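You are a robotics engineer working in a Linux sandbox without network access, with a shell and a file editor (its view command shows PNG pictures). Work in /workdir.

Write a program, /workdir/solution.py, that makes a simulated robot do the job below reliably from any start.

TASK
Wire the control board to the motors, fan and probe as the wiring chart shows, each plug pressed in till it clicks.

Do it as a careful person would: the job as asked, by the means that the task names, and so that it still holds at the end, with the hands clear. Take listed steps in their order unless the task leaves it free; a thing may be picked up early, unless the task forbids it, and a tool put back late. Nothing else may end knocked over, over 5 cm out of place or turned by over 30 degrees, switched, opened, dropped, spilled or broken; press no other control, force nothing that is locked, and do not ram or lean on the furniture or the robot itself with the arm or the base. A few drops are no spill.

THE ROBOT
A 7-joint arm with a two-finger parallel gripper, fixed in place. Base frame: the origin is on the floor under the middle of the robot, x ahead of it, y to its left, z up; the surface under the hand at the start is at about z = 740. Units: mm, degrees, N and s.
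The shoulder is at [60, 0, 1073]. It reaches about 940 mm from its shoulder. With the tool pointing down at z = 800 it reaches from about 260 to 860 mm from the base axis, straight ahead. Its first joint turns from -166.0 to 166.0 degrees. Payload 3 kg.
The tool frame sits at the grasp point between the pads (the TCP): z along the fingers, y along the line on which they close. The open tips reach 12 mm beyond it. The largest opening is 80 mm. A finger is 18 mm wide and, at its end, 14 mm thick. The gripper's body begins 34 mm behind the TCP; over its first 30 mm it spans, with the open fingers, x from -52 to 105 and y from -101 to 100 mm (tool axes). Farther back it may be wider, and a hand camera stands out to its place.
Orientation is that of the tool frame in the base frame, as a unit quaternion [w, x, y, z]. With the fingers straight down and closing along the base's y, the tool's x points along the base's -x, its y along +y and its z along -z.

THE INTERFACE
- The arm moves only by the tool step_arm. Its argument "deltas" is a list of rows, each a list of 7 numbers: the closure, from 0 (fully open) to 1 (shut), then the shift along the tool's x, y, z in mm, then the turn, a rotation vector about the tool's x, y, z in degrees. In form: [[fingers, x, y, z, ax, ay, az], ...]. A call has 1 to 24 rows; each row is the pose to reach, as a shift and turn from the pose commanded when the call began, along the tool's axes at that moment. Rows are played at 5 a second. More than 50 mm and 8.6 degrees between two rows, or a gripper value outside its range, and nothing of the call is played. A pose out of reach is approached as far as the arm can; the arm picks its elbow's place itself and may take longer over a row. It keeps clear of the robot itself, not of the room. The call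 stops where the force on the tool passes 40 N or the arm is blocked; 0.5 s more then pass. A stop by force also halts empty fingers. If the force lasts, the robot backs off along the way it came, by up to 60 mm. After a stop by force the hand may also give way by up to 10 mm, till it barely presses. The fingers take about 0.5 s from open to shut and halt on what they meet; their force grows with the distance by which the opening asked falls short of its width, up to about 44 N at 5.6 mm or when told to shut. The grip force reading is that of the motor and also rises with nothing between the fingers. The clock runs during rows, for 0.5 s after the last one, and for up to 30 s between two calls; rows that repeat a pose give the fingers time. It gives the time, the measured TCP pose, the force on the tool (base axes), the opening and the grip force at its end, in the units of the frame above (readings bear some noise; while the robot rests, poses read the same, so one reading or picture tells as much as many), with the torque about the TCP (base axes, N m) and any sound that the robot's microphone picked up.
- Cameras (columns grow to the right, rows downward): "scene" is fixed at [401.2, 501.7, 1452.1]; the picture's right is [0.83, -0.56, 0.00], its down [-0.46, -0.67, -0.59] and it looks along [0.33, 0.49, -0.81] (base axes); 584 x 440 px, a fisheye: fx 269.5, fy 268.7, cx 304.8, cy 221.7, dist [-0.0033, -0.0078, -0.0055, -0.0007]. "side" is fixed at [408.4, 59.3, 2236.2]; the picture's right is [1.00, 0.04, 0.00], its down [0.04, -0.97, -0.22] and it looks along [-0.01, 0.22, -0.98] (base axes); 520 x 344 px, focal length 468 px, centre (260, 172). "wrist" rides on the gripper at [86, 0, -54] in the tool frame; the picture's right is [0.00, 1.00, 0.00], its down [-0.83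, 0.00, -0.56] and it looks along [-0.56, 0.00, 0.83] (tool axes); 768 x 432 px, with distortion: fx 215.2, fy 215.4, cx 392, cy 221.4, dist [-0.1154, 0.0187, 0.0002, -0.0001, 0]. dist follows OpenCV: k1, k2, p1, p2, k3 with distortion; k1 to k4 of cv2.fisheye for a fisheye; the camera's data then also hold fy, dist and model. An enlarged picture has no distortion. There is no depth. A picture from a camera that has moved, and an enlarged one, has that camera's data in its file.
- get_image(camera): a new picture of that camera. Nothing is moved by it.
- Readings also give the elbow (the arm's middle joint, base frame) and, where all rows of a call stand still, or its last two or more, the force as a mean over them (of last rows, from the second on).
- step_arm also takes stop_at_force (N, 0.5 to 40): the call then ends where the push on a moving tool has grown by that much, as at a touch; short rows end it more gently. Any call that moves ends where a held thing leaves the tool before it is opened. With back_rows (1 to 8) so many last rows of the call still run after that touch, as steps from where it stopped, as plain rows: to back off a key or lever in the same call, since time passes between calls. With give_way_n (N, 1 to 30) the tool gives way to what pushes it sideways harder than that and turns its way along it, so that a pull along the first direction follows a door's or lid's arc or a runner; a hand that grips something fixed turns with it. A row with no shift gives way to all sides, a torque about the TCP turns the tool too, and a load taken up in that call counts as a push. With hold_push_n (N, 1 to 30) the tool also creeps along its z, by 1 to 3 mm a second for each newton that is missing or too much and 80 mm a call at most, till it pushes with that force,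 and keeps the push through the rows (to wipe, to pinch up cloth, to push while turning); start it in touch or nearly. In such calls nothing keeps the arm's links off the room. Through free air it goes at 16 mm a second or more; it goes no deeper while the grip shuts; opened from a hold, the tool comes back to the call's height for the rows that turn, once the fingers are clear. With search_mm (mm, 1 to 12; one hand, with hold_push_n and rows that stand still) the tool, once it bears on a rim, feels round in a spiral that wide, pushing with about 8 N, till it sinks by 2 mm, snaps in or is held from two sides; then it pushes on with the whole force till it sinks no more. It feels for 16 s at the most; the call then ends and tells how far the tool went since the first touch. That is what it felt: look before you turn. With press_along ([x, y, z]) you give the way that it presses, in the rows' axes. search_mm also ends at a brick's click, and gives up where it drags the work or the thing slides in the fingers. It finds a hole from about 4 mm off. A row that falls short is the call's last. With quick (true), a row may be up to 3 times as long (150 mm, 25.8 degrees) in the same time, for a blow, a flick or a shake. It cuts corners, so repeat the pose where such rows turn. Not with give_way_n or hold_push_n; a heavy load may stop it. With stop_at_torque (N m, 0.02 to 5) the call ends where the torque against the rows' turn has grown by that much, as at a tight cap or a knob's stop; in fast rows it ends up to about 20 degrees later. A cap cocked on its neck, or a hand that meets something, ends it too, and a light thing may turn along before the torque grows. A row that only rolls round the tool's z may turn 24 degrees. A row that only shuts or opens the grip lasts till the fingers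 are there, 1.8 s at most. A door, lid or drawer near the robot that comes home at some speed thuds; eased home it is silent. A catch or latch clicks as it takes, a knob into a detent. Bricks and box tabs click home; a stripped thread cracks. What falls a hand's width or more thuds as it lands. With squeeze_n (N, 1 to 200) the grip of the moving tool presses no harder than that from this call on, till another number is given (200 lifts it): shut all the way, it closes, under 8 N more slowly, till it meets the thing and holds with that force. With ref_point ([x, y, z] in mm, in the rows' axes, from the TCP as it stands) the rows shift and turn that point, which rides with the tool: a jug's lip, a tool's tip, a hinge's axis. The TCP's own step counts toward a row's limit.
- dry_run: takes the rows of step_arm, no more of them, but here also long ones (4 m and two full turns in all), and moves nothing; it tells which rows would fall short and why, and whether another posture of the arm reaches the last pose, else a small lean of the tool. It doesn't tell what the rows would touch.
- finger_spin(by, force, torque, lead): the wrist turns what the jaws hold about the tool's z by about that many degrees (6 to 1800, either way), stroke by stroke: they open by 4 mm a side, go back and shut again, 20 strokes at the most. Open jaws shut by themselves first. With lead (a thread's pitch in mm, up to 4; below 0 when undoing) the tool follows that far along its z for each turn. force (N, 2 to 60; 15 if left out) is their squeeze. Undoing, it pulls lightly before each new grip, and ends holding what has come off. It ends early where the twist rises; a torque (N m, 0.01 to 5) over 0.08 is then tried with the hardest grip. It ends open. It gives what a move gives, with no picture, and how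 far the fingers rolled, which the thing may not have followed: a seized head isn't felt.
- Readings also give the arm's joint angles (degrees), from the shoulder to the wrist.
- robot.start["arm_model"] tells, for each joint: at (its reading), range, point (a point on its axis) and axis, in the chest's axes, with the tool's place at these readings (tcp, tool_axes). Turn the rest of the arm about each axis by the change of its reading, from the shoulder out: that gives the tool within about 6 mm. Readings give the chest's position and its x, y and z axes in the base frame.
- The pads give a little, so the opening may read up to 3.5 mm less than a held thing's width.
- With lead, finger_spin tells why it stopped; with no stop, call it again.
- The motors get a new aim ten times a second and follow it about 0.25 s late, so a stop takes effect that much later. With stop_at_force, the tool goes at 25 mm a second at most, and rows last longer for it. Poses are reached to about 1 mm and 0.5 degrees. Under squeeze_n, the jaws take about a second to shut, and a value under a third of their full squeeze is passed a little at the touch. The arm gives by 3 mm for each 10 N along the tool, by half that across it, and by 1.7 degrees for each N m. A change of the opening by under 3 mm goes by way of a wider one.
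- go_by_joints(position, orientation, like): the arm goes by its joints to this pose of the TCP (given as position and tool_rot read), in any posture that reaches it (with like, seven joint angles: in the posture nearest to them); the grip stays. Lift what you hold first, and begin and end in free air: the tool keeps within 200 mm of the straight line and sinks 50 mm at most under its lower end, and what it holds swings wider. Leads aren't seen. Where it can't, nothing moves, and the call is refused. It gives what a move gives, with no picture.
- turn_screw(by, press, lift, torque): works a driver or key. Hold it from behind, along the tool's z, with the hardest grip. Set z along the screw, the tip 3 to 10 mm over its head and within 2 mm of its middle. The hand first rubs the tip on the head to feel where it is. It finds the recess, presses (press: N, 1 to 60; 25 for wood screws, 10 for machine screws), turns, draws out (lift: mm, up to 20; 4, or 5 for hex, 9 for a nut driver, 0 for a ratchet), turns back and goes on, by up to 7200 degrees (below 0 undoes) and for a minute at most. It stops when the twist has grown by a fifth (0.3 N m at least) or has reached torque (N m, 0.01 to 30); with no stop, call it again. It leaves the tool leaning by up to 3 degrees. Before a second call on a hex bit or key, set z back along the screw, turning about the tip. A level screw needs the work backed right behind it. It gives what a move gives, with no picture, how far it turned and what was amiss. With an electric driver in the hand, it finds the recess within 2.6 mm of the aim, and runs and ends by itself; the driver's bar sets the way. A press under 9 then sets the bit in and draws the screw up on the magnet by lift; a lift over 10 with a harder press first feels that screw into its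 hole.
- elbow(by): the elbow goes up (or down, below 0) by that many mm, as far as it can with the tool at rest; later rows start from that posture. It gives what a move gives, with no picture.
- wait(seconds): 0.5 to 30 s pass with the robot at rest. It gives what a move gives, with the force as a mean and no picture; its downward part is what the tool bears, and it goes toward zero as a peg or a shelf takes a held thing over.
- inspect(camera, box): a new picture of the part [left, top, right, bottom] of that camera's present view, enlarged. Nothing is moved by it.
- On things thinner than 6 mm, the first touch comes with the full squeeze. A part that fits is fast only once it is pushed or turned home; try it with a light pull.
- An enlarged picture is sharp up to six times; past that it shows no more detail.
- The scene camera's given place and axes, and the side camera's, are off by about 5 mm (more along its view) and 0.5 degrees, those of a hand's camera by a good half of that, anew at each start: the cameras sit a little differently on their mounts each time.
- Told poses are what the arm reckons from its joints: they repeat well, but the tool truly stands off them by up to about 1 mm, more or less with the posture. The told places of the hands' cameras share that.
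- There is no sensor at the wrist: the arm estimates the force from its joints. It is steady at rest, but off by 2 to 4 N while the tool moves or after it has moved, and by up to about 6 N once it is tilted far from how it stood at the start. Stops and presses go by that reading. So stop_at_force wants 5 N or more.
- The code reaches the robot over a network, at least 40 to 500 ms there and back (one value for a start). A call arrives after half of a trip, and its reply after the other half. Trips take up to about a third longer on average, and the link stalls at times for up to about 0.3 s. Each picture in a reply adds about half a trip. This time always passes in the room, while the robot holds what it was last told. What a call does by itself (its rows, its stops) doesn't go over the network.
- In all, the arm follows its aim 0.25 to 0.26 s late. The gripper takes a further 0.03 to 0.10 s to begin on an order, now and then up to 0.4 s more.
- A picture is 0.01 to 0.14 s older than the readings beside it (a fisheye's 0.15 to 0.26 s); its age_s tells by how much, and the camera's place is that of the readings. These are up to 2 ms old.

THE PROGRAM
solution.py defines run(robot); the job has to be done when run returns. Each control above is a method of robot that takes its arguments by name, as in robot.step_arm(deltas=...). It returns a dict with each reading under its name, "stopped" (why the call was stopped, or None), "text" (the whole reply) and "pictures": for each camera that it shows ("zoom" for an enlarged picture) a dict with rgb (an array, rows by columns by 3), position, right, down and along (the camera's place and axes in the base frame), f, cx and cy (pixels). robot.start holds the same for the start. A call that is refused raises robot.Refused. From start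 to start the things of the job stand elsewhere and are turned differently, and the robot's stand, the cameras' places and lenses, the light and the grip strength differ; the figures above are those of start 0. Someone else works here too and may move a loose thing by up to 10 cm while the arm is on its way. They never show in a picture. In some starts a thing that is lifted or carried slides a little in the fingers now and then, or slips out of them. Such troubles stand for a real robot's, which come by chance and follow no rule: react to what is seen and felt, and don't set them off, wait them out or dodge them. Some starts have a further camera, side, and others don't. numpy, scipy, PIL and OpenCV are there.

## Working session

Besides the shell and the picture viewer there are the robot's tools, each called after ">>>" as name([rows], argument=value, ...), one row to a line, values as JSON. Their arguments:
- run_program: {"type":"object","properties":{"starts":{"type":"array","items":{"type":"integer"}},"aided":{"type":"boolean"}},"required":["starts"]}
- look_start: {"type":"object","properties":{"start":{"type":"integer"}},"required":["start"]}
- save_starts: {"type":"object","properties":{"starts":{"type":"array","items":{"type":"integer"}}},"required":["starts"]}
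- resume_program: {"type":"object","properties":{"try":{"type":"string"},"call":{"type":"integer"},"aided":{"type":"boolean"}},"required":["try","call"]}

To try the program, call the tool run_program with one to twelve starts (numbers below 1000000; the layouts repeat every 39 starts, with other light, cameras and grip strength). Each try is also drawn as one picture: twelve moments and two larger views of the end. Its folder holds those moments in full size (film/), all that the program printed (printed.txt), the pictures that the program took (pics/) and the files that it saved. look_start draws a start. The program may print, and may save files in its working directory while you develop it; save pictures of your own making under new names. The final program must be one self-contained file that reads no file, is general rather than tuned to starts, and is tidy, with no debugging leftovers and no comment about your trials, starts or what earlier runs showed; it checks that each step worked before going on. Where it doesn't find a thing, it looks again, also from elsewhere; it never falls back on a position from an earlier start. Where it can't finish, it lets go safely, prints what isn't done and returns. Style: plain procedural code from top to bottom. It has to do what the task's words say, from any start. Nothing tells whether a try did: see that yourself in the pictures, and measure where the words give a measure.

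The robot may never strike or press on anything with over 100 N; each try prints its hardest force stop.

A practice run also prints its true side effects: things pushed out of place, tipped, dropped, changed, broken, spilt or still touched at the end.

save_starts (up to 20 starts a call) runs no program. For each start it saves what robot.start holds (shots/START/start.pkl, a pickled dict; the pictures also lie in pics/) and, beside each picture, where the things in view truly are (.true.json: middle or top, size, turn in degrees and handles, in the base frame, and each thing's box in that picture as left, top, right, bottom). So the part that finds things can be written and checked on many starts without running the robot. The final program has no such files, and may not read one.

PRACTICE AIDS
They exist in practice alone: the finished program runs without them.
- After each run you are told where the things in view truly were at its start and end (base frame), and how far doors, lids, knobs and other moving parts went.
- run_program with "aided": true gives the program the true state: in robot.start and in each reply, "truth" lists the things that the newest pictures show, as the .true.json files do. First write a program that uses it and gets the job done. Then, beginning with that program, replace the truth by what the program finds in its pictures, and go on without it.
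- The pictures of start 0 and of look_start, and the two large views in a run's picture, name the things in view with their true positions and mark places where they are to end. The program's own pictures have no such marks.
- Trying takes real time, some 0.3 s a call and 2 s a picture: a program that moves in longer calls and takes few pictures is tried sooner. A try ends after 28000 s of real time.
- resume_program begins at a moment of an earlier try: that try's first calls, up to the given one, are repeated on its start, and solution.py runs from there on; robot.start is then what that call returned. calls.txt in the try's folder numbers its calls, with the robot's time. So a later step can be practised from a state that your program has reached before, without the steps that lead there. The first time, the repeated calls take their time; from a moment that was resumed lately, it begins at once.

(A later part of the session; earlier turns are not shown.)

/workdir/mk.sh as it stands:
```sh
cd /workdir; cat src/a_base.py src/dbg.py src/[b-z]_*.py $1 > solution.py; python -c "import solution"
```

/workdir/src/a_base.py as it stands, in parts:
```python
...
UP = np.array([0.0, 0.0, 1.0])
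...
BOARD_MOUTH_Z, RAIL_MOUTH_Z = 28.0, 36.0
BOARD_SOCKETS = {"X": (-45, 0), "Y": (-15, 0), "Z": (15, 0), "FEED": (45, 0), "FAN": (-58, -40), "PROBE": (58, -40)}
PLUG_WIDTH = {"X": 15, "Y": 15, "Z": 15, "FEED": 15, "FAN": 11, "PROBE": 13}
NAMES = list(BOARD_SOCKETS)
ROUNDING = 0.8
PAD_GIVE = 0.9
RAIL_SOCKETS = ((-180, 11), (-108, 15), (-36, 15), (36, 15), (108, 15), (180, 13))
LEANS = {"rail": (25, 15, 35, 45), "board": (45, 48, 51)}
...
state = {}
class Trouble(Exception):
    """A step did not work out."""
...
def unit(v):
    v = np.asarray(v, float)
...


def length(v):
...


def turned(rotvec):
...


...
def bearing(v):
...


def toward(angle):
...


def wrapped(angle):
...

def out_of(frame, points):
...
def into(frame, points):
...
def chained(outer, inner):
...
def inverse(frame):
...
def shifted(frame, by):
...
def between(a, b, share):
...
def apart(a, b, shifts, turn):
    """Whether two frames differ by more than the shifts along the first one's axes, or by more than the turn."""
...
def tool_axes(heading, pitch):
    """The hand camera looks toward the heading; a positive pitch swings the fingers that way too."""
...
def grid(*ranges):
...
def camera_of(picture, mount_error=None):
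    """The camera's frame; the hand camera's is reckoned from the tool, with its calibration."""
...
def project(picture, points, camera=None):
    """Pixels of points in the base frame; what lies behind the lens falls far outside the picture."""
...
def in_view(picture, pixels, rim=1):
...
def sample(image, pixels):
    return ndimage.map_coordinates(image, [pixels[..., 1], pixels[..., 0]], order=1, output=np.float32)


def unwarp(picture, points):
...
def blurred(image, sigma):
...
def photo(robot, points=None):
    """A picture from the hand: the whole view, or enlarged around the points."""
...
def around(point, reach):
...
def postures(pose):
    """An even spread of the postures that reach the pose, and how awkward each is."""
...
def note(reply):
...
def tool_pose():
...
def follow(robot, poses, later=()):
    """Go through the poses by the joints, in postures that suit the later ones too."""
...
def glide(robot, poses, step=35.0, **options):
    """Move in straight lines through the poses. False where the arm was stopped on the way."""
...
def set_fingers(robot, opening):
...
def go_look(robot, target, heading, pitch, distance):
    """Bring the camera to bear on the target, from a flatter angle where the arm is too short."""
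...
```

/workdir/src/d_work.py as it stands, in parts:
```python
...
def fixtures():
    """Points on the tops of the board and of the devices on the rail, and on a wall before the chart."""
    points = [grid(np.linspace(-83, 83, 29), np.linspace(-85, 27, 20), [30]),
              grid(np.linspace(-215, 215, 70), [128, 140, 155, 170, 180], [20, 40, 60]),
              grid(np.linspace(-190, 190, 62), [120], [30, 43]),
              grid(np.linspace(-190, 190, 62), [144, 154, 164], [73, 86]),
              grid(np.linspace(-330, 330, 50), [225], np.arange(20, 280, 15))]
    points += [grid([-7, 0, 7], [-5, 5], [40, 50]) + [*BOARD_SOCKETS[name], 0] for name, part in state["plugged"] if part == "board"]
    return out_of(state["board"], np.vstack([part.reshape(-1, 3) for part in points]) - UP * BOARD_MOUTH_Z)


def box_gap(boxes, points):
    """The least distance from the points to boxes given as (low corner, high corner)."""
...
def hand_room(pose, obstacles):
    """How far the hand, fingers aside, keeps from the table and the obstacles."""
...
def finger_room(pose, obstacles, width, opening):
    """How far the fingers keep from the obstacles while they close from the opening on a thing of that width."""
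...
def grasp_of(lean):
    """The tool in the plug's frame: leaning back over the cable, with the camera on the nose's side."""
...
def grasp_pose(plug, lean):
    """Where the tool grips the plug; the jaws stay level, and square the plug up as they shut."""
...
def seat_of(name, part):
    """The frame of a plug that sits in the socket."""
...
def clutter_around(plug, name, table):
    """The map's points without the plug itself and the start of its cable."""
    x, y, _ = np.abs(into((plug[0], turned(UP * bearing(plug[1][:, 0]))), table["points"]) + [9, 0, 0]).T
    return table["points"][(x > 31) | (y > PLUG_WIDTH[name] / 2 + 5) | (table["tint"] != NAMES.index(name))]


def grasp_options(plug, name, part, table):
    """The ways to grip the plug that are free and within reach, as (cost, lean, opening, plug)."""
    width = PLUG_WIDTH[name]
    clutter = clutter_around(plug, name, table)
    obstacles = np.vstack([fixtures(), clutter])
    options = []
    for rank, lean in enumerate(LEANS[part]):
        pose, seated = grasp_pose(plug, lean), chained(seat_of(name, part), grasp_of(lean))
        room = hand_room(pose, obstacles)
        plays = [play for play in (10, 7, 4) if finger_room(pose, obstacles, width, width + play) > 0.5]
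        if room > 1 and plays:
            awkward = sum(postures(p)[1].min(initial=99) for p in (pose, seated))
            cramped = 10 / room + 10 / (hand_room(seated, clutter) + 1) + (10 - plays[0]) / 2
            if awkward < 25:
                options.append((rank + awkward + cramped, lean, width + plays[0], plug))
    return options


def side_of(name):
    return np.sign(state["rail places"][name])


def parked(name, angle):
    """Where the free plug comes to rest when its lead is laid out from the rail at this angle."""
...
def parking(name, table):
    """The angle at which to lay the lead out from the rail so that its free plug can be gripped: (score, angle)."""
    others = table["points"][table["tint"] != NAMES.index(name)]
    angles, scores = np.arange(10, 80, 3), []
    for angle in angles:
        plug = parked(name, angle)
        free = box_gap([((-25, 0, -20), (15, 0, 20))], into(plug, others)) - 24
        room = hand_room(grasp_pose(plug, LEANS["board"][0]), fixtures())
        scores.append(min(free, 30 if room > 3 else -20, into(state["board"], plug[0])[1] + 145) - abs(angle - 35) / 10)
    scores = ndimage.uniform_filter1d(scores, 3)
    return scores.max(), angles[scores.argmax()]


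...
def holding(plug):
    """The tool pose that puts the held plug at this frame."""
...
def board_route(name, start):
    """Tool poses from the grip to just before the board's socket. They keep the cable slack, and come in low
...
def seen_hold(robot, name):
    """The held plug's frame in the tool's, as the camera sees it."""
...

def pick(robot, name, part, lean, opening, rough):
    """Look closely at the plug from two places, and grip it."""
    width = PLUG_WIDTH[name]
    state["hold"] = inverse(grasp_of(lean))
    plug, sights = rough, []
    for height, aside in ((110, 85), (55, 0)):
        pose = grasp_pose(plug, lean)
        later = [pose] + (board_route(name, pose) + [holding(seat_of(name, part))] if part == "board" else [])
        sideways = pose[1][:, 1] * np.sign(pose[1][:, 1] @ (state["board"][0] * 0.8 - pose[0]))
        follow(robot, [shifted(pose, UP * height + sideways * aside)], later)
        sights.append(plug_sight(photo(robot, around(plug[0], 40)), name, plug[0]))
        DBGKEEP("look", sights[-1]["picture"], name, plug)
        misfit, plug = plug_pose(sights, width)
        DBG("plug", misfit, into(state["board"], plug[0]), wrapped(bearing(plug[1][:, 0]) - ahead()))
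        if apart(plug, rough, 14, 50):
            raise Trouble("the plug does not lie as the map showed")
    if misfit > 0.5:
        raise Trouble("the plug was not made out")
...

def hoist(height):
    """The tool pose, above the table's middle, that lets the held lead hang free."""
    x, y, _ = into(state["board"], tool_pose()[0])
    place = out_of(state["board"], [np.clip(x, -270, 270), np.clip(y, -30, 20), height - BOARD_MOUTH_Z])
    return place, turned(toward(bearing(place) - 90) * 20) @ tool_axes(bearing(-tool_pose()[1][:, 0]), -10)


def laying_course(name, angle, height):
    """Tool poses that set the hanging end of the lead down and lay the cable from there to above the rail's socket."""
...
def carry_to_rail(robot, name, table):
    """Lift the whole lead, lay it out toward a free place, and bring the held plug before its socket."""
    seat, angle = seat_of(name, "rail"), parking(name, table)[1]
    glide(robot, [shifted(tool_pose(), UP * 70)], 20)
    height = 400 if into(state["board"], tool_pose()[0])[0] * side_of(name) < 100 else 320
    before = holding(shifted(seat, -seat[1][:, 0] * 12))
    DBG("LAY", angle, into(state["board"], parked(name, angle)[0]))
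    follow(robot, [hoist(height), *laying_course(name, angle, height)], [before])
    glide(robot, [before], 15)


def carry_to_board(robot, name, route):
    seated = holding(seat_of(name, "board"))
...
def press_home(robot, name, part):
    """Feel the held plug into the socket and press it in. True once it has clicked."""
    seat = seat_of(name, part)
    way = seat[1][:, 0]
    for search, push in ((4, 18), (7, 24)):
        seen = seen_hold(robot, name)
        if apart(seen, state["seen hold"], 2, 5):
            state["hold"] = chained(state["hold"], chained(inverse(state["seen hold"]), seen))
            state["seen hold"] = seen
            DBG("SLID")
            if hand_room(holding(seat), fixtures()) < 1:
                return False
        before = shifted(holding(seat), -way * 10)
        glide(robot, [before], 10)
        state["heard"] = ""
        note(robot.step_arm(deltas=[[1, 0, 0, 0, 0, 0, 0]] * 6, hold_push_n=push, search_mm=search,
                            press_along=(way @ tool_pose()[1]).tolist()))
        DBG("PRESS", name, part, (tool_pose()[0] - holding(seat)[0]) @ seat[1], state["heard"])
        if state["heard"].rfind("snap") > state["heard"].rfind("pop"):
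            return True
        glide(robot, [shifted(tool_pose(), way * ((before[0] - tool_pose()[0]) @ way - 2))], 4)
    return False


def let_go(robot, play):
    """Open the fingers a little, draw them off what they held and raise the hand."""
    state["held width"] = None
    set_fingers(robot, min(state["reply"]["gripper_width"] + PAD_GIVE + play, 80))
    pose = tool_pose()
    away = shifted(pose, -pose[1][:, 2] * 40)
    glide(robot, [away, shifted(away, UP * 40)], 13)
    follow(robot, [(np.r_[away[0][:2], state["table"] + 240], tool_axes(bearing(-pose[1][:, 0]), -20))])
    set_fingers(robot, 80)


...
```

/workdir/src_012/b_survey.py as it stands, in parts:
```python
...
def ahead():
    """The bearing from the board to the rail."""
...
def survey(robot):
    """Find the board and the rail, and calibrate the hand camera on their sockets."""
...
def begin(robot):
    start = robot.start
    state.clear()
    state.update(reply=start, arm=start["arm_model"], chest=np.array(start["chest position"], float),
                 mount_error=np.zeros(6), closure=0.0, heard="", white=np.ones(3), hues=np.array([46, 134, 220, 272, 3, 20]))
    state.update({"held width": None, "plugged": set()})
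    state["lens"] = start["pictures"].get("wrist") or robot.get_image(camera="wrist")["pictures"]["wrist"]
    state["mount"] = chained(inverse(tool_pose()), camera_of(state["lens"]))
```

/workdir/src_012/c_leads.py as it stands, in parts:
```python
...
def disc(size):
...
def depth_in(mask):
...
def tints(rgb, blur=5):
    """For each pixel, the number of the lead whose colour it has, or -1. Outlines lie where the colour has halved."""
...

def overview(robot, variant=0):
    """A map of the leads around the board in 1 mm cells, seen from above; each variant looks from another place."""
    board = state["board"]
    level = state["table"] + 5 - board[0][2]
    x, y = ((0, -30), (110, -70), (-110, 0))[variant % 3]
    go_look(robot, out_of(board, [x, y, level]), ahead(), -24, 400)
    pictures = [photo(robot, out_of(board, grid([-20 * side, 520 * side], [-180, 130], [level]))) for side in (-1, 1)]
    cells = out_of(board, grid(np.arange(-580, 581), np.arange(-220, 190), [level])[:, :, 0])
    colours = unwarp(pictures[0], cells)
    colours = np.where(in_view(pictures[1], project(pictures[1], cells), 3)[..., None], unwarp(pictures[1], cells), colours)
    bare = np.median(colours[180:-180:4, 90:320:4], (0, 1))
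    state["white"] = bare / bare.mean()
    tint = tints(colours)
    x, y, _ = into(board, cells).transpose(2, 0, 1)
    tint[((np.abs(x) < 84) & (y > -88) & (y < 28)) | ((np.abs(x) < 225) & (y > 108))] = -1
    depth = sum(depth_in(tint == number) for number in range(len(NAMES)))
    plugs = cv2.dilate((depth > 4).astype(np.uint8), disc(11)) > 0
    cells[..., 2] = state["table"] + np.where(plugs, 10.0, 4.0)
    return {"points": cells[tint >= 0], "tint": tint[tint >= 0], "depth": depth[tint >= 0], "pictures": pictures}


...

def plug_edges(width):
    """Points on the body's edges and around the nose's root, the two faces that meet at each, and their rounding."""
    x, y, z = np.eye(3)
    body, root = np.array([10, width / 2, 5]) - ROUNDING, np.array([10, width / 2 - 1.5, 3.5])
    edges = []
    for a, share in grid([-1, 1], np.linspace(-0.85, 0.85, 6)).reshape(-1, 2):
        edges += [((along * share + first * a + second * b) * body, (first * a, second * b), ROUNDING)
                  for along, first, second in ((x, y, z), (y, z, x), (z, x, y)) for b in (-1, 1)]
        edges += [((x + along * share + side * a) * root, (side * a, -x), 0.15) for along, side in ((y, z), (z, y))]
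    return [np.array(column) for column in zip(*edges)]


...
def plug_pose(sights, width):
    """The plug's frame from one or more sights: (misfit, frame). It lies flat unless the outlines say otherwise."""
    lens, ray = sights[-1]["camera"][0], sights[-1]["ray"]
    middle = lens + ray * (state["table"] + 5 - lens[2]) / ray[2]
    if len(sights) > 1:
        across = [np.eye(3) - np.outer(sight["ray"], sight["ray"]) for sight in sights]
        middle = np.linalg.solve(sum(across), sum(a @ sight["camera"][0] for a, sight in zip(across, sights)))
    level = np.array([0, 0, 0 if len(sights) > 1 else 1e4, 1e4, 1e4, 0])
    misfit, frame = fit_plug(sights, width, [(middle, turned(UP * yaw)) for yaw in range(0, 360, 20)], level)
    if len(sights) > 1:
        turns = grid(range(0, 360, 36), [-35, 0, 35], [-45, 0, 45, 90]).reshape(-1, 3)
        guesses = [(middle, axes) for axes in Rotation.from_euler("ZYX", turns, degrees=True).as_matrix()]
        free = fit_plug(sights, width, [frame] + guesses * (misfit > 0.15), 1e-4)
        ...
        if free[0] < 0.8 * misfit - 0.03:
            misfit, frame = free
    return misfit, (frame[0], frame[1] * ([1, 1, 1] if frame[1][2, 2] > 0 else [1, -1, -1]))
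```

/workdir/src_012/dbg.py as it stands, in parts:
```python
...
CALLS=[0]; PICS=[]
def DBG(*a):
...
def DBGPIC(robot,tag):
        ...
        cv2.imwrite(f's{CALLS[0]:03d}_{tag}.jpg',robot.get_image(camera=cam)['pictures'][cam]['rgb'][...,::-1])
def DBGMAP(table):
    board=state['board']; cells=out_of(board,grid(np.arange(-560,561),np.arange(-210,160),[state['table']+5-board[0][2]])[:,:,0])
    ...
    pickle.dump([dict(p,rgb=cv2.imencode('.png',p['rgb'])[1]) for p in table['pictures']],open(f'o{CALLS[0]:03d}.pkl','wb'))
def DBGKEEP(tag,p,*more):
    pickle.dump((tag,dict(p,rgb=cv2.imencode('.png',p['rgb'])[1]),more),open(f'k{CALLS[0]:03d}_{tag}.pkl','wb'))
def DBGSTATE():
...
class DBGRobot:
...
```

```bash
cd /workdir && python - <<'E'
s=open('src/c_leads.py').read()
a=s.index('def overview('); b=s.index('def plug_edges(')
s=s[:a]+'''def at_height(lens, points, z):
    """Where the rays from the lens through the points reach that height."""
    return lens + (points - lens) * ((z - lens[2]) / (points[..., 2] - lens[2]))[..., None]


def overview(robot, variant):
    """A map of the leads around the board: coloured points 1 mm apart, their lead and how far within it they lie."""
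    board = state["board"]
    level = state["table"] + 5 - board[0][2]
    x, pitch = ((0, -24), (140, 4), (-140, 4))[variant]
    go_look(robot, out_of(board, [x, 20, level]), ahead(), pitch, 420)
    pictures = [photo(robot, out_of(board, grid([-20 * side, 540 * side], [-190, 190], [level]))) for side in (-1, 1)]
    cells = out_of(board, grid(np.arange(-600, 601), np.arange(-210, 230), [level])[:, :, 0])
    second = in_view(pictures[1], project(pictures[1], cells), 3)
    colours = np.where(second[..., None], unwarp(pictures[1], cells), unwarp(pictures[0], cells))
    bare = np.median(colours[200:-200:4, 80:310:4], (0, 1))
    state["white"] = bare / bare.mean()
    lens, tint = camera_of(pictures[0])[0], tints(colours)
    x, y, _ = into(board, at_height(lens, cells, state["table"] + 18)).transpose(2, 0, 1)
    on_board = (np.abs(x) < 82) & (y > -84) & (y < 26)
    tint[on_board & (tint == np.median(tint[on_board]))] = -1
    depth = sum(depth_in(tint == number) for number in range(len(NAMES)))
    tint[cv2.dilate((depth > 12).astype(np.uint8), disc(29)) > 0] = -1
    thick = cv2.dilate((depth > 4).astype(np.uint8), disc(11)) > 0
    tops = cells + UP * np.where(thick, 5, -1)[..., None]
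    DBGMAP(colours, pictures)
    maps = {"points": cells, "tops": tops, "tint": tint, "depth": depth, "thick": thick}
    return {"lens": lens, **{key: values[tint >= 0] for key, values in maps.items()}}


def rough_plugs(table, name):
    """Frames of the thick ends of a lead in the map, off the board and the rail."""
    mine = table["tint"] == NAMES.index(name)
    points, depth = table["points"][mine], table["depth"][mine]
    x, y, _ = into(state["board"], points).T
    left = np.where((np.abs(x) < 92) & (y > -94) & (y < 36) | (np.abs(x) < 225) & (y > 108), 0, depth)
    plugs = []
    while len(plugs) < 4 and left.max(initial=0) > 4:
        middle = points[(length(points - points[left.argmax()]) < 16) & (depth > 3.2)].mean(0)
        distance = length(points - middle)
        cable = points[(distance > 17) & (distance < 38)]
        if len(cable) > 15 and length(middle - cable.mean(0)) > 12:
            plugs.append((middle, turned(UP * bearing(middle - cable.mean(0)))))
        left[distance < 25] = 0
    return plugs


def lead_points(tables, name):
    """Points along a lead in space, from maps seen from different places, and which of them lie on a plug."""
    top, *others = tables
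    heights = np.arange(2, 130, 1.5)
    mine = (top["tint"] == NAMES.index(name)) & (top["depth"] > 1.3)
    spots = at_height(top["lens"], top["points"][mine][:, None], state["table"] + heights)
    miss = np.tile(heights * 0.003, (len(spots), 1))
    for table in others:
        seen = cKDTree(table["points"][(table["tint"] == NAMES.index(name)) & (table["depth"] > 1.3)])
        miss += np.minimum(seen.query(at_height(table["lens"], spots, state["table"] + 5))[0], 4)
    miss = ndimage.gaussian_filter1d(miss, 1.5, axis=1)
    found = miss.min(1) < 3
    return spots[np.arange(len(spots)), miss.argmin(1)][found], top["thick"][mine][found]


def plug_sight(picture, name, near):
    """The plug nearest to a point in a picture: a map of the distance from its outline (mm) and the ray to it."""
    camera = camera_of(picture)
    scale = length(near - camera[0]) / picture["f"]
    mask = (tints(picture["rgb"], 7) == NAMES.index(name)).astype(np.uint8)
    cores = depth_in(cv2.morphologyEx(mask, cv2.MORPH_CLOSE, disc(5))) * scale > 3.4
    count, labels, _, middles = cv2.connectedComponentsWithStats(cores.astype(np.uint8))
    if count < 2:
        raise Trouble("no plug shows where it was expected")
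    nearest = 1 + length(middles[1:] - project(picture, near)).argmin()
    colourful = np.ptp(blurred(picture["rgb"] / state["white"], 0.8), axis=2)
    mask &= colourful > 0.22 * np.median(colourful[labels == nearest])
    mask = cv2.medianBlur(cv2.morphologyEx(mask, cv2.MORPH_CLOSE, disc(5)), 5) > 0
    ray = unit(camera[1] @ np.r_[(middles[nearest] - [picture["cx"], picture["cy"]]) / picture["f"], 1])
    outline = blurred(np.where(mask, 0.5 - depth_in(mask), depth_in(~mask) - 0.5), 1.5) * scale
    return {"picture": picture, "camera": camera, "ray": ray, "outline": outline}


'''+s[b:]
s=s.replace('''            misfit, frame = free
''','''            misfit, frame = free
    if abs(frame[0][2] - state["table"] - 5) < 2.7 and abs(frame[1][2, 0]) < 0.12:
        frame = np.r_[frame[0][:2], state["table"] + 5], turned(UP * bearing(frame[1][:, 0]))
''')
open('src/c_leads.py','w').write(s)

s=open('src/dbg.py').read()
a=s.index('def DBGMAP('); b=s.index('def DBGKEEP')
s=s[:a]+'''def DBGMAP(im,pictures):
    cv2.imwrite(f'm{CALLS[0]:03d}.jpg',np.ascontiguousarray(im.swapaxes(0,1)[::-1,:,::-1]))
    pickle.dump([dict(p,rgb=cv2.imencode('.png',p['rgb'])[1]) for p in pictures],open(f'o{CALLS[0]:03d}.pkl','wb'))
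'''+s[b:]
open('src/dbg.py','w').write(s)

s=open('src/d_work.py').read()
s=s.replace('''    points = [grid(np.linspace(-83, 83, 29), np.linspace(-85, 27, 20), [30]),
''','''    points = [grid(np.linspace(-83, 83, 25), np.linspace(-85, 27, 17), [19]),
              grid(np.linspace(-68, 68, 18), np.linspace(-68, 8, 10), [30]),
''')
s=s.replace('''    return table["points"][(x > 31)''','''    return table["tops"][(x > 31)''')
s=s.replace('''        room = hand_room(grasp_pose(plug, LEANS["board"][0]), fixtures())
        scores.append(min(free, 30 if room > 3 else -20, into(state["board"], plug[0])[1] + 145) - abs(angle - 35) / 10)
''','''        strays = [chained(plug, ([0, aside, 0], turned(UP * turn))) for aside, turn in ((-22, 0), (22, 0), (0, -15), (0, 15))]
        blocked = sum(hand_room(grasp_pose(stray, LEANS["board"][1]), fixtures()) < 2 for stray in strays)
        scores.append(min(free, 30, into(state["board"], plug[0])[1] + 130) - 10 * blocked - abs(angle - 45) / 10)
''')
s=s.replace('''    for height, aside in ((110, 85), (55, 0)):
''','''    for height, aside, back in ((110, 85, lean - 15), (55, 0, 0)):
''').replace('''UP * height + sideways * aside)], later)''','''UP * height + sideways * aside - plug[1][:, 0] * back)], later)''')
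a=s.index('    pose = grasp_pose(plug, lean)\n    state["closure"] = 1 - opening'); b=s.index('def hoist(')
s=s[:a]+'''    grip(robot, name, plug, grasp_pose(plug, lean), opening)


def pick_in_socket(robot, name, part):
    """Grip a plug that stands in its socket without having clicked."""
    plug = chained(seat_of(name, part), ([-5, 0, 0], np.eye(3)))
    lean = min(LEANS[part], key=lambda lean: postures(chained(plug, grasp_of(lean)))[1].min(initial=99) + lean / 10)
    state["hold"] = inverse(grasp_of(lean))
    follow(robot, [shifted(holding(plug), UP * 90)], [holding(plug)])
    set_fingers(robot, PLUG_WIDTH[name] + 5)
    grip(robot, name, plug, holding(plug), PLUG_WIDTH[name] + 5)


'''+s[b:]
s=s.replace('''def pick(robot''','''def close_on(robot, pose, opening):
    """Come down to the pose and shut the fingers. Returns the width of what they hold."""
    state["closure"] = 1 - opening / 80
    if glide(robot, [shifted(pose, UP * 16)], 20):
        glide(robot, [pose], 4, stop_at_force=9)
    if apart(pose, tool_pose(), 3, 3):
        raise Trouble("something is in the fingers' way")
    set_fingers(robot, 0)
    return state["reply"]["gripper_width"] + PAD_GIVE


def grip(robot, name, plug, pose, opening):
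    if abs(close_on(robot, pose, opening) - PLUG_WIDTH[name]) > 0.65:
        raise Trouble("the plug is not squarely between the fingers")
    state["hold"] = into(tool_pose(), plug[0]) * [1, 0, 1], state["hold"][1]
    state["seen hold"] = seen_hold(robot, name)
    if apart(state["hold"], state["seen hold"], [4, 4, 7], 15):
        raise Trouble("the plug sits badly between the fingers")
    state["held width"] = state["reply"]["gripper_width"]


def pick(robot''',1)
s=s.replace('''    for search, push in ((4, 18), (7, 24)):
        seen = seen_hold(robot, name)
        if apart(seen, state["seen hold"], 2, 5):''','''    for search, push, doubt in ((4, 18, 1.0), (7, 24, 0.5)):
        seen = seen_hold(robot, name)
        if apart(state["seen hold"], seen, np.array([2.5, 5, 5]) * doubt, 12 * doubt):''')
s=s.replace('''        state["heard"] = ""
        note(robot.step_arm(deltas=[[1, 0, 0, 0, 0, 0, 0]] * 6, hold_push_n=push, search_mm=search,
                            press_along=(way @ tool_pose()[1]).tolist()))
''','''        reply = note(robot.step_arm(deltas=[[1, 0, 0, 0, 0, 0, 0]] * 6, hold_push_n=push, search_mm=search,
                                    press_along=(way @ tool_pose()[1]).tolist()))
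''').replace('''if state["heard"].rfind("snap") > state["heard"].rfind("pop"):''','''if "snap" in reply.get("heard", ""):''')
s=s.replace('''    DBG("LAY", angle, into(state["board"], parked(name, angle)[0]))
    follow(robot, [hoist(height), *laying_course(name, angle, height)], [before])
''','''    DBG("LAY", angle, into(state["board"], parked(name, angle)[0]))
    course = [hoist(height), *laying_course(name, angle, height)]
    if (name, "board") in state["plugged"]:
        course = [(seat_of(name, "board")[0] + UP * 140, course[-1][1]), course[-1]]
    follow(robot, course, [before])
''')
a=s.index('def let_go(')
s=s[:a]+'''def let_go(robot, play=5):
    """Open the fingers a little, draw them off what they held and raise the hand."""
    state["held width"] = None
    set_fingers(robot, min(state["reply"]["gripper_width"] + PAD_GIVE + play, 80))
    pose = tool_pose()
    glide(robot, [shifted(pose, UP * 30 - pose[1][:, 2] * 10), shifted(pose, UP * 60 - pose[1][:, 2] * 10)], 13)
    upright = tool_axes(bearing(pose[1][:, 1]) - 90, -20)
    follow(robot, [(np.r_[pose[0][:2], max(pose[0][2], state["table"] + 220)], upright)])
    set_fingers(robot, 80)


def plug_in(robot, name, part, table):
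    """Carry the held plug to its socket and press it in; put it down again if it does not click."""
    start = tool_pose()
    route = board_route(name, start)
    if part == "rail":
        carry_to_rail(robot, name, table)
    else:
        carry_to_board(robot, name, route)
    if press_home(robot, name, part):
        return True
    if part == "board":
        glide(robot, [shifted(route[-1], -UP * 19), route[-1]], 10)
        follow(robot, route[-2::-1], [start])
    else:
        start = shifted(tool_pose(), -toward(ahead()) * 25 - UP * 28)
    glide(robot, [shifted(start, UP * 4)], 10, stop_at_force=9)
    return False


# ---------------------------------------------------------------- moving a lead whose plug cannot be gripped

def cable_grasp(tables, name, anchor):
    """The best free place to pinch the cable, far from the anchor or else near an end: (pose, opening).
    The tool's x points along the cable, toward that end."""
    points, thick = lead_points(tables, name)
    if len(points) < 30:
        raise Trouble("the lead is not in sight")
    anchor = points.mean(0) if anchor is None else anchor
    others = np.vstack([fixtures()] + [lead_points(tables, other)[0][::3] + UP * 2 for other in NAMES if other != name])
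    choices = []
    for point in points[np.unique(points[:, :2] // 9, axis=0, return_index=True)[1]]:
        near = length(points - point) < 14
        if near.sum() < 25 or thick[near].any():
            continue
        middle = points[near].mean(0)
        way = np.linalg.svd(points[near] - middle)[2][0]
        obstacles = np.vstack([others, points[length(points - middle) > 30]])
        for skew, deep in grid([0, -25, 25, -45, 45], [7, 3]).reshape(-1, 2):
            place = np.r_[middle[:2], max(middle[2] - deep, state["table"]) + 12]
            pose = place, tool_axes(bearing(way * np.sign(way @ (anchor - middle))) + skew, 0)
            opening = 13 + 0.4 * abs(skew)
            room = min(hand_room(pose, fixtures()), finger_room(pose, obstacles, 0, opening))
            if room > 1.5 and abs(way[2]) < 0.7:
                merit = length(middle - anchor) / 12 + min(room, 8) - abs(skew) / 12 + deep / 3 + 3 * np.random.rand()
                choices.append((merit, pose, opening))
    for _, pose, opening in sorted(choices, key=lambda choice: -choice[0])[:60]:
        if postures(shifted(pose, UP * 60))[1].min(initial=99) < 3:
            return pose, opening
    raise Trouble("the cable cannot be reached")


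def free_lane(table, name):
    """Tool poses that lay a hanging lead down, outward, in the freest strip beside the board."""
    others = into(state["board"], table["points"][table["tint"] != NAMES.index(name)])

    def freedom(lane):
        return min(box_gap([((170, lane[1], -99), (470, lane[1], 99))], others * [lane[0], 1, 1]), 70) - abs(lane[1] + 20) / 8

    side, y = max(grid([-1, 1], range(-100, 61, 10)).reshape(-1, 2), key=freedom)
    axes = tool_axes(ahead() + side * 70, -15)
    return [(out_of(state["board"], [side * x, y, high - BOARD_MOUTH_Z]), axes)
            for x, high in ((230, 400), (230, 260), (290, 190), (360, 120), (400, 30))]


def shift_lead(robot, name):
    """Take the lead by its cable and lay it out where there is room."""
    tables = [overview(robot, variant) for variant in (1, 2, 0)][::-1]
    anchor = next((seat_of(name, part)[0] for part in ("rail", "board") if (name, part) in state["plugged"]), None)
    pose, opening = cable_grasp(tables, name, anchor)
    DBG("SHIFT", name, into(state["board"], pose[0]) + [0, 0, 28], wrapped(bearing(pose[1][:, 0]) - ahead()), opening)
    follow(robot, [shifted(pose, UP * 90)], [pose])
    set_fingers(robot, opening)
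    if not 2 < close_on(robot, pose, opening) < 6.5:
        raise Trouble("the cable was missed")
    state["held width"] = state["reply"]["gripper_width"]
    glide(robot, [shifted(pose, UP * 50)], 15)
    if anchor is None:
        course = [hoist(400), *free_lane(tables[0], name)]
    else:
        plug = parked(name, parking(name, tables[0])[1])
        place = anchor + unit(plug[0] - anchor) * min(length(pose[0] - anchor), 215)
        end = np.r_[place[:2], state["table"] + 22], tool_axes(bearing(-plug[1][:, 0]), 0)
        raised = shifted(end, UP * 70 + (anchor - place) * 0.1)
        course = [shifted(between(tool_pose(), raised, 0.5), UP * 25), raised, end]
    follow(robot, course[:-1], course[-1:])
    glide(robot, course[-1:], 10, stop_at_force=9)


def clear_way(robot, name, part, table):
    """Move the loose lead that keeps the fingers from the plug, or else the plug's own lead."""
    for other in NAMES:
        if other != name and not any(end[0] == other for end in state["plugged"]):
            without = {key: table[key][table["tint"] != NAMES.index(other)] for key in ("points", "tops", "tint", "depth")}
            if grasp_options(name, part, without) and not grasp_options(name, part, table):
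                return shift_lead(robot, other)
    return shift_lead(robot, name)


# ---------------------------------------------------------------- the job

def check_sockets(robot):
    """Look at all sockets, and forget the plugs that are not home. Returns the ends that stand in theirs unlatched."""
    home, standing = set(), set()
    for part, x, swivel, pitch, distance in (("board", 0, 25, 15, 205), ("board", 0, -25, 15, 205),
                                             ("rail", -100, 0, -8, 250), ("rail", 100, 0, -8, 250)):
        go_look(robot, out_of(state[part], [x, -15, 0]), ahead() + swivel, pitch, distance)
        picture = photo(robot, [around(seat_of(name, part)[0], 25) for name in NAMES])
        DBGKEEP("check", picture, part)
        tint = tints(picture["rgb"])
        for name in NAMES:
            seat = seat_of(name, part)
            face = 5 * np.sign(into(seat, camera_of(picture)[0])[2])
            front, rear = (sample(tint == NAMES.index(name), project(picture, out_of(seat, grid(strip, range(-3, 4), [face])))).mean()
                           for strip in ((7.4, 8, 8.6), (-9, -8, -7)))
            DBG("check", name, part, front, rear)
            if front > 0.3:
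                home.add((name, part))
            if rear > 0.7:
                standing.add((name, part))
    DBG("CHECK loose", state["plugged"] - home, "standing", standing - (state["plugged"] & home))
    state["plugged"] &= home
    return standing - state["plugged"]


def next_end(table, ends):
    """Which open end comes next: a begun lead first, inner leads before outer ones, the board's front row last."""
    names = [name for name in NAMES if (name, "rail") in ends or (name, "board") in ends]
    names = [name for name in names if any(end[0] == name for end in state["plugged"])] or names
    names = [name for name in names if not BOARD_SOCKETS[name][1]] or names
    names.sort(key=lambda name: -abs(state["rail places"][name]))
    name = max({side_of(name): name for name in names}.values(), key=lambda name: parking(name, table)[0])
    return name, "rail" if (name, "rail") in ends else "board"


def connect(robot, name, part, table, standing):
    """One attempt at an end of a lead. Where its plug cannot be gripped, room is made for the next attempt."""
    options = grasp_options(name, part, table)
    DBG("PICK", name, part, [(into(state["board"], p[0])[:2], round(wrapped(bearing(p[1][:, 0]) - ahead()))) for p in rough_plugs(table, name)], [np.array(o[:3]) for o in options])
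    misses = state["misses"][name]
    state["misses"][name] += 1
    if (name, part) in standing and misses % 2 == 0:
        pick_in_socket(robot, name, part)
        clicked = press_home(robot, name, part)
    elif options and misses % 3 < 2:
        pick(robot, name, part, *min(options, key=lambda option: option[0] + 4 * misses * np.random.rand())[1:])
        state["misses"][name] = 0
        clicked = plug_in(robot, name, part, table)
    else:
        clear_way(robot, name, part, table)
        state["misses"][name] = 0
        return
    if not clicked:
        raise Trouble("the plug did not click")
    state["plugged"].add((name, part))
    let_go(robot, 2.5)


def wire(robot):
    attempts, doubt = dict.fromkeys(NAMES, 0), False
    for _ in range(60):
        try:
            if state["closure"]:
                let_go(robot)
            DBGSTATE()
            doubt = doubt or "pop" in state["heard"] or len(state["plugged"]) == len(ENDS)
            standing = check_sockets(robot) if doubt else set()
            state["heard"], doubt = "", False
            ends = [end for end in ENDS if end not in state["plugged"] and attempts[end[0]] < 12]
            if not ends:
                return
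            table = overview(robot, 0)
            name, part = next_end(table, ends)
            attempts[name] += 1
            connect(robot, name, part, table, standing)
        except (Trouble, robot.Refused) as trouble:
            print(f"Trying again: {trouble}")
            DBG("TROUBLE", trouble)
            DBGPIC(robot, "trouble")
            doubt = True


def run(robot):
    robot = DBGRobot(robot)
    begin(robot)
    survey(robot)
    state["rail places"] = {"FAN": -180, "Y": -108, "X": -36, "FEED": 36, "Z": 108, "PROBE": 180}
    wire(robot)
    print(len(state["plugged"]), "plugged")
'''
a=s.index('def grasp_options('); b=s.index('def side_of(')
s=s[:a]+'''def grasp_options(name, part, table):
    """The ways to grip a plug of the lead that are free and within reach, as (cost, lean, opening, plug)."""
    width, options = PLUG_WIDTH[name], []
    for plug in rough_plugs(table, name):
        clutter = clutter_around(plug, name, table)
        obstacles = np.vstack([fixtures(), clutter])
        for rank, lean in enumerate(LEANS[part]):
            pose, seated = grasp_pose(plug, lean), chained(seat_of(name, part), grasp_of(lean))
            room = hand_room(pose, obstacles)
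            plays = [play for play in (10, 7, 4) if finger_room(pose, obstacles, width, width + play) > 0.5]
            if room > 1 and plays:
                awkward = sum(postures(p)[1].min(initial=99) for p in (shifted(pose, UP * 70), seated))
                cramped = 10 / room + 10 / (hand_room(seated, clutter) + 1) + (10 - plays[0]) / 2
                if awkward < 25:
                    options.append((rank + 2 * awkward + cramped, lean, width + plays[0], plug))
    return options


'''+s[b:]
open('src/d_work.py','w').write(s)
s=open('src/a_base.py').read()
s=s.replace('ROUNDING = 0.8\n','ENDS = [(name, part) for name in NAMES for part in ("rail", "board")]\nROUNDING = 0.8\n')
s=s.replace("map_coordinates(image, [","map_coordinates(np.asarray(image, np.float32), [").replace(", order=1, output=np.float32)",", order=1)")
open('src/a_base.py','w').write(s)
s=open('src/b_survey.py').read()
s=s.replace('"plugged": set()})','"plugged": set(), "misses": dict.fromkeys(NAMES, 0)})')
open('src/b_survey.py','w').write(s)
E
cat > res.py <<'E'
# usage: res.py run call [limit]  -> solution.py that resumes from the state saved at that call
import sys,pickle,base64,zlib,subprocess
run,call=sys.argv[1],int(sys.argv[2]); st=pickle.load(open(f'runs/{run}/state{call:03d}.pkl','rb'))
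for k in ('scene','reply'): st.pop(k,None)
st['lens']=dict(st['lens'],rgb=st['lens']['rgb']*0)
extra=open(sys.argv[3]).read() if len(sys.argv)>3 else 'def test(robot): wire(robot)\n'
open('/tmp/x.py','w').write(f'''
import base64,zlib
{extra}
def run(robot):
    robot=DBGRobot(robot); CALLS[0]={call}
    state.update(misses=dict.fromkeys(NAMES,0)); state.update(pickle.loads(zlib.decompress(base64.b64decode({base64.b64encode(zlib.compress(pickle.dumps(st)))!r}))))
    state['reply']=robot.wait(seconds=0.5)
    test(robot); print(len(state["plugged"]), "plugged")
''')
subprocess.run('sh mk.sh /tmp/x.py',shell=True)
E
ls runs/012_start68/state* runs/012_start44/state* | tr '\n' ' ' | sed 's/runs.012_start...state//g'; python res.py 012_start44 $(ls runs/012_start44/state* | tail -1 | sed 's/.*state//; s/.pkl//')
```

```text
018.pkl 050.pkl 081.pkl 114.pkl 184.pkl 213.pkl 222.pkl 243.pkl 274.pkl 300.pkl 329.pkl 358.pkl 392.pkl 424.pkl 452.pkl 017.pkl 046.pkl 052.pkl 057.pkl 062.pkl 089.pkl 095.pkl 100.pkl 105.pkl 133.pkl 162.pkl 189.pkl 218.pkl 247.pkl 277.pkl 306.pkl 335.pkl 
```

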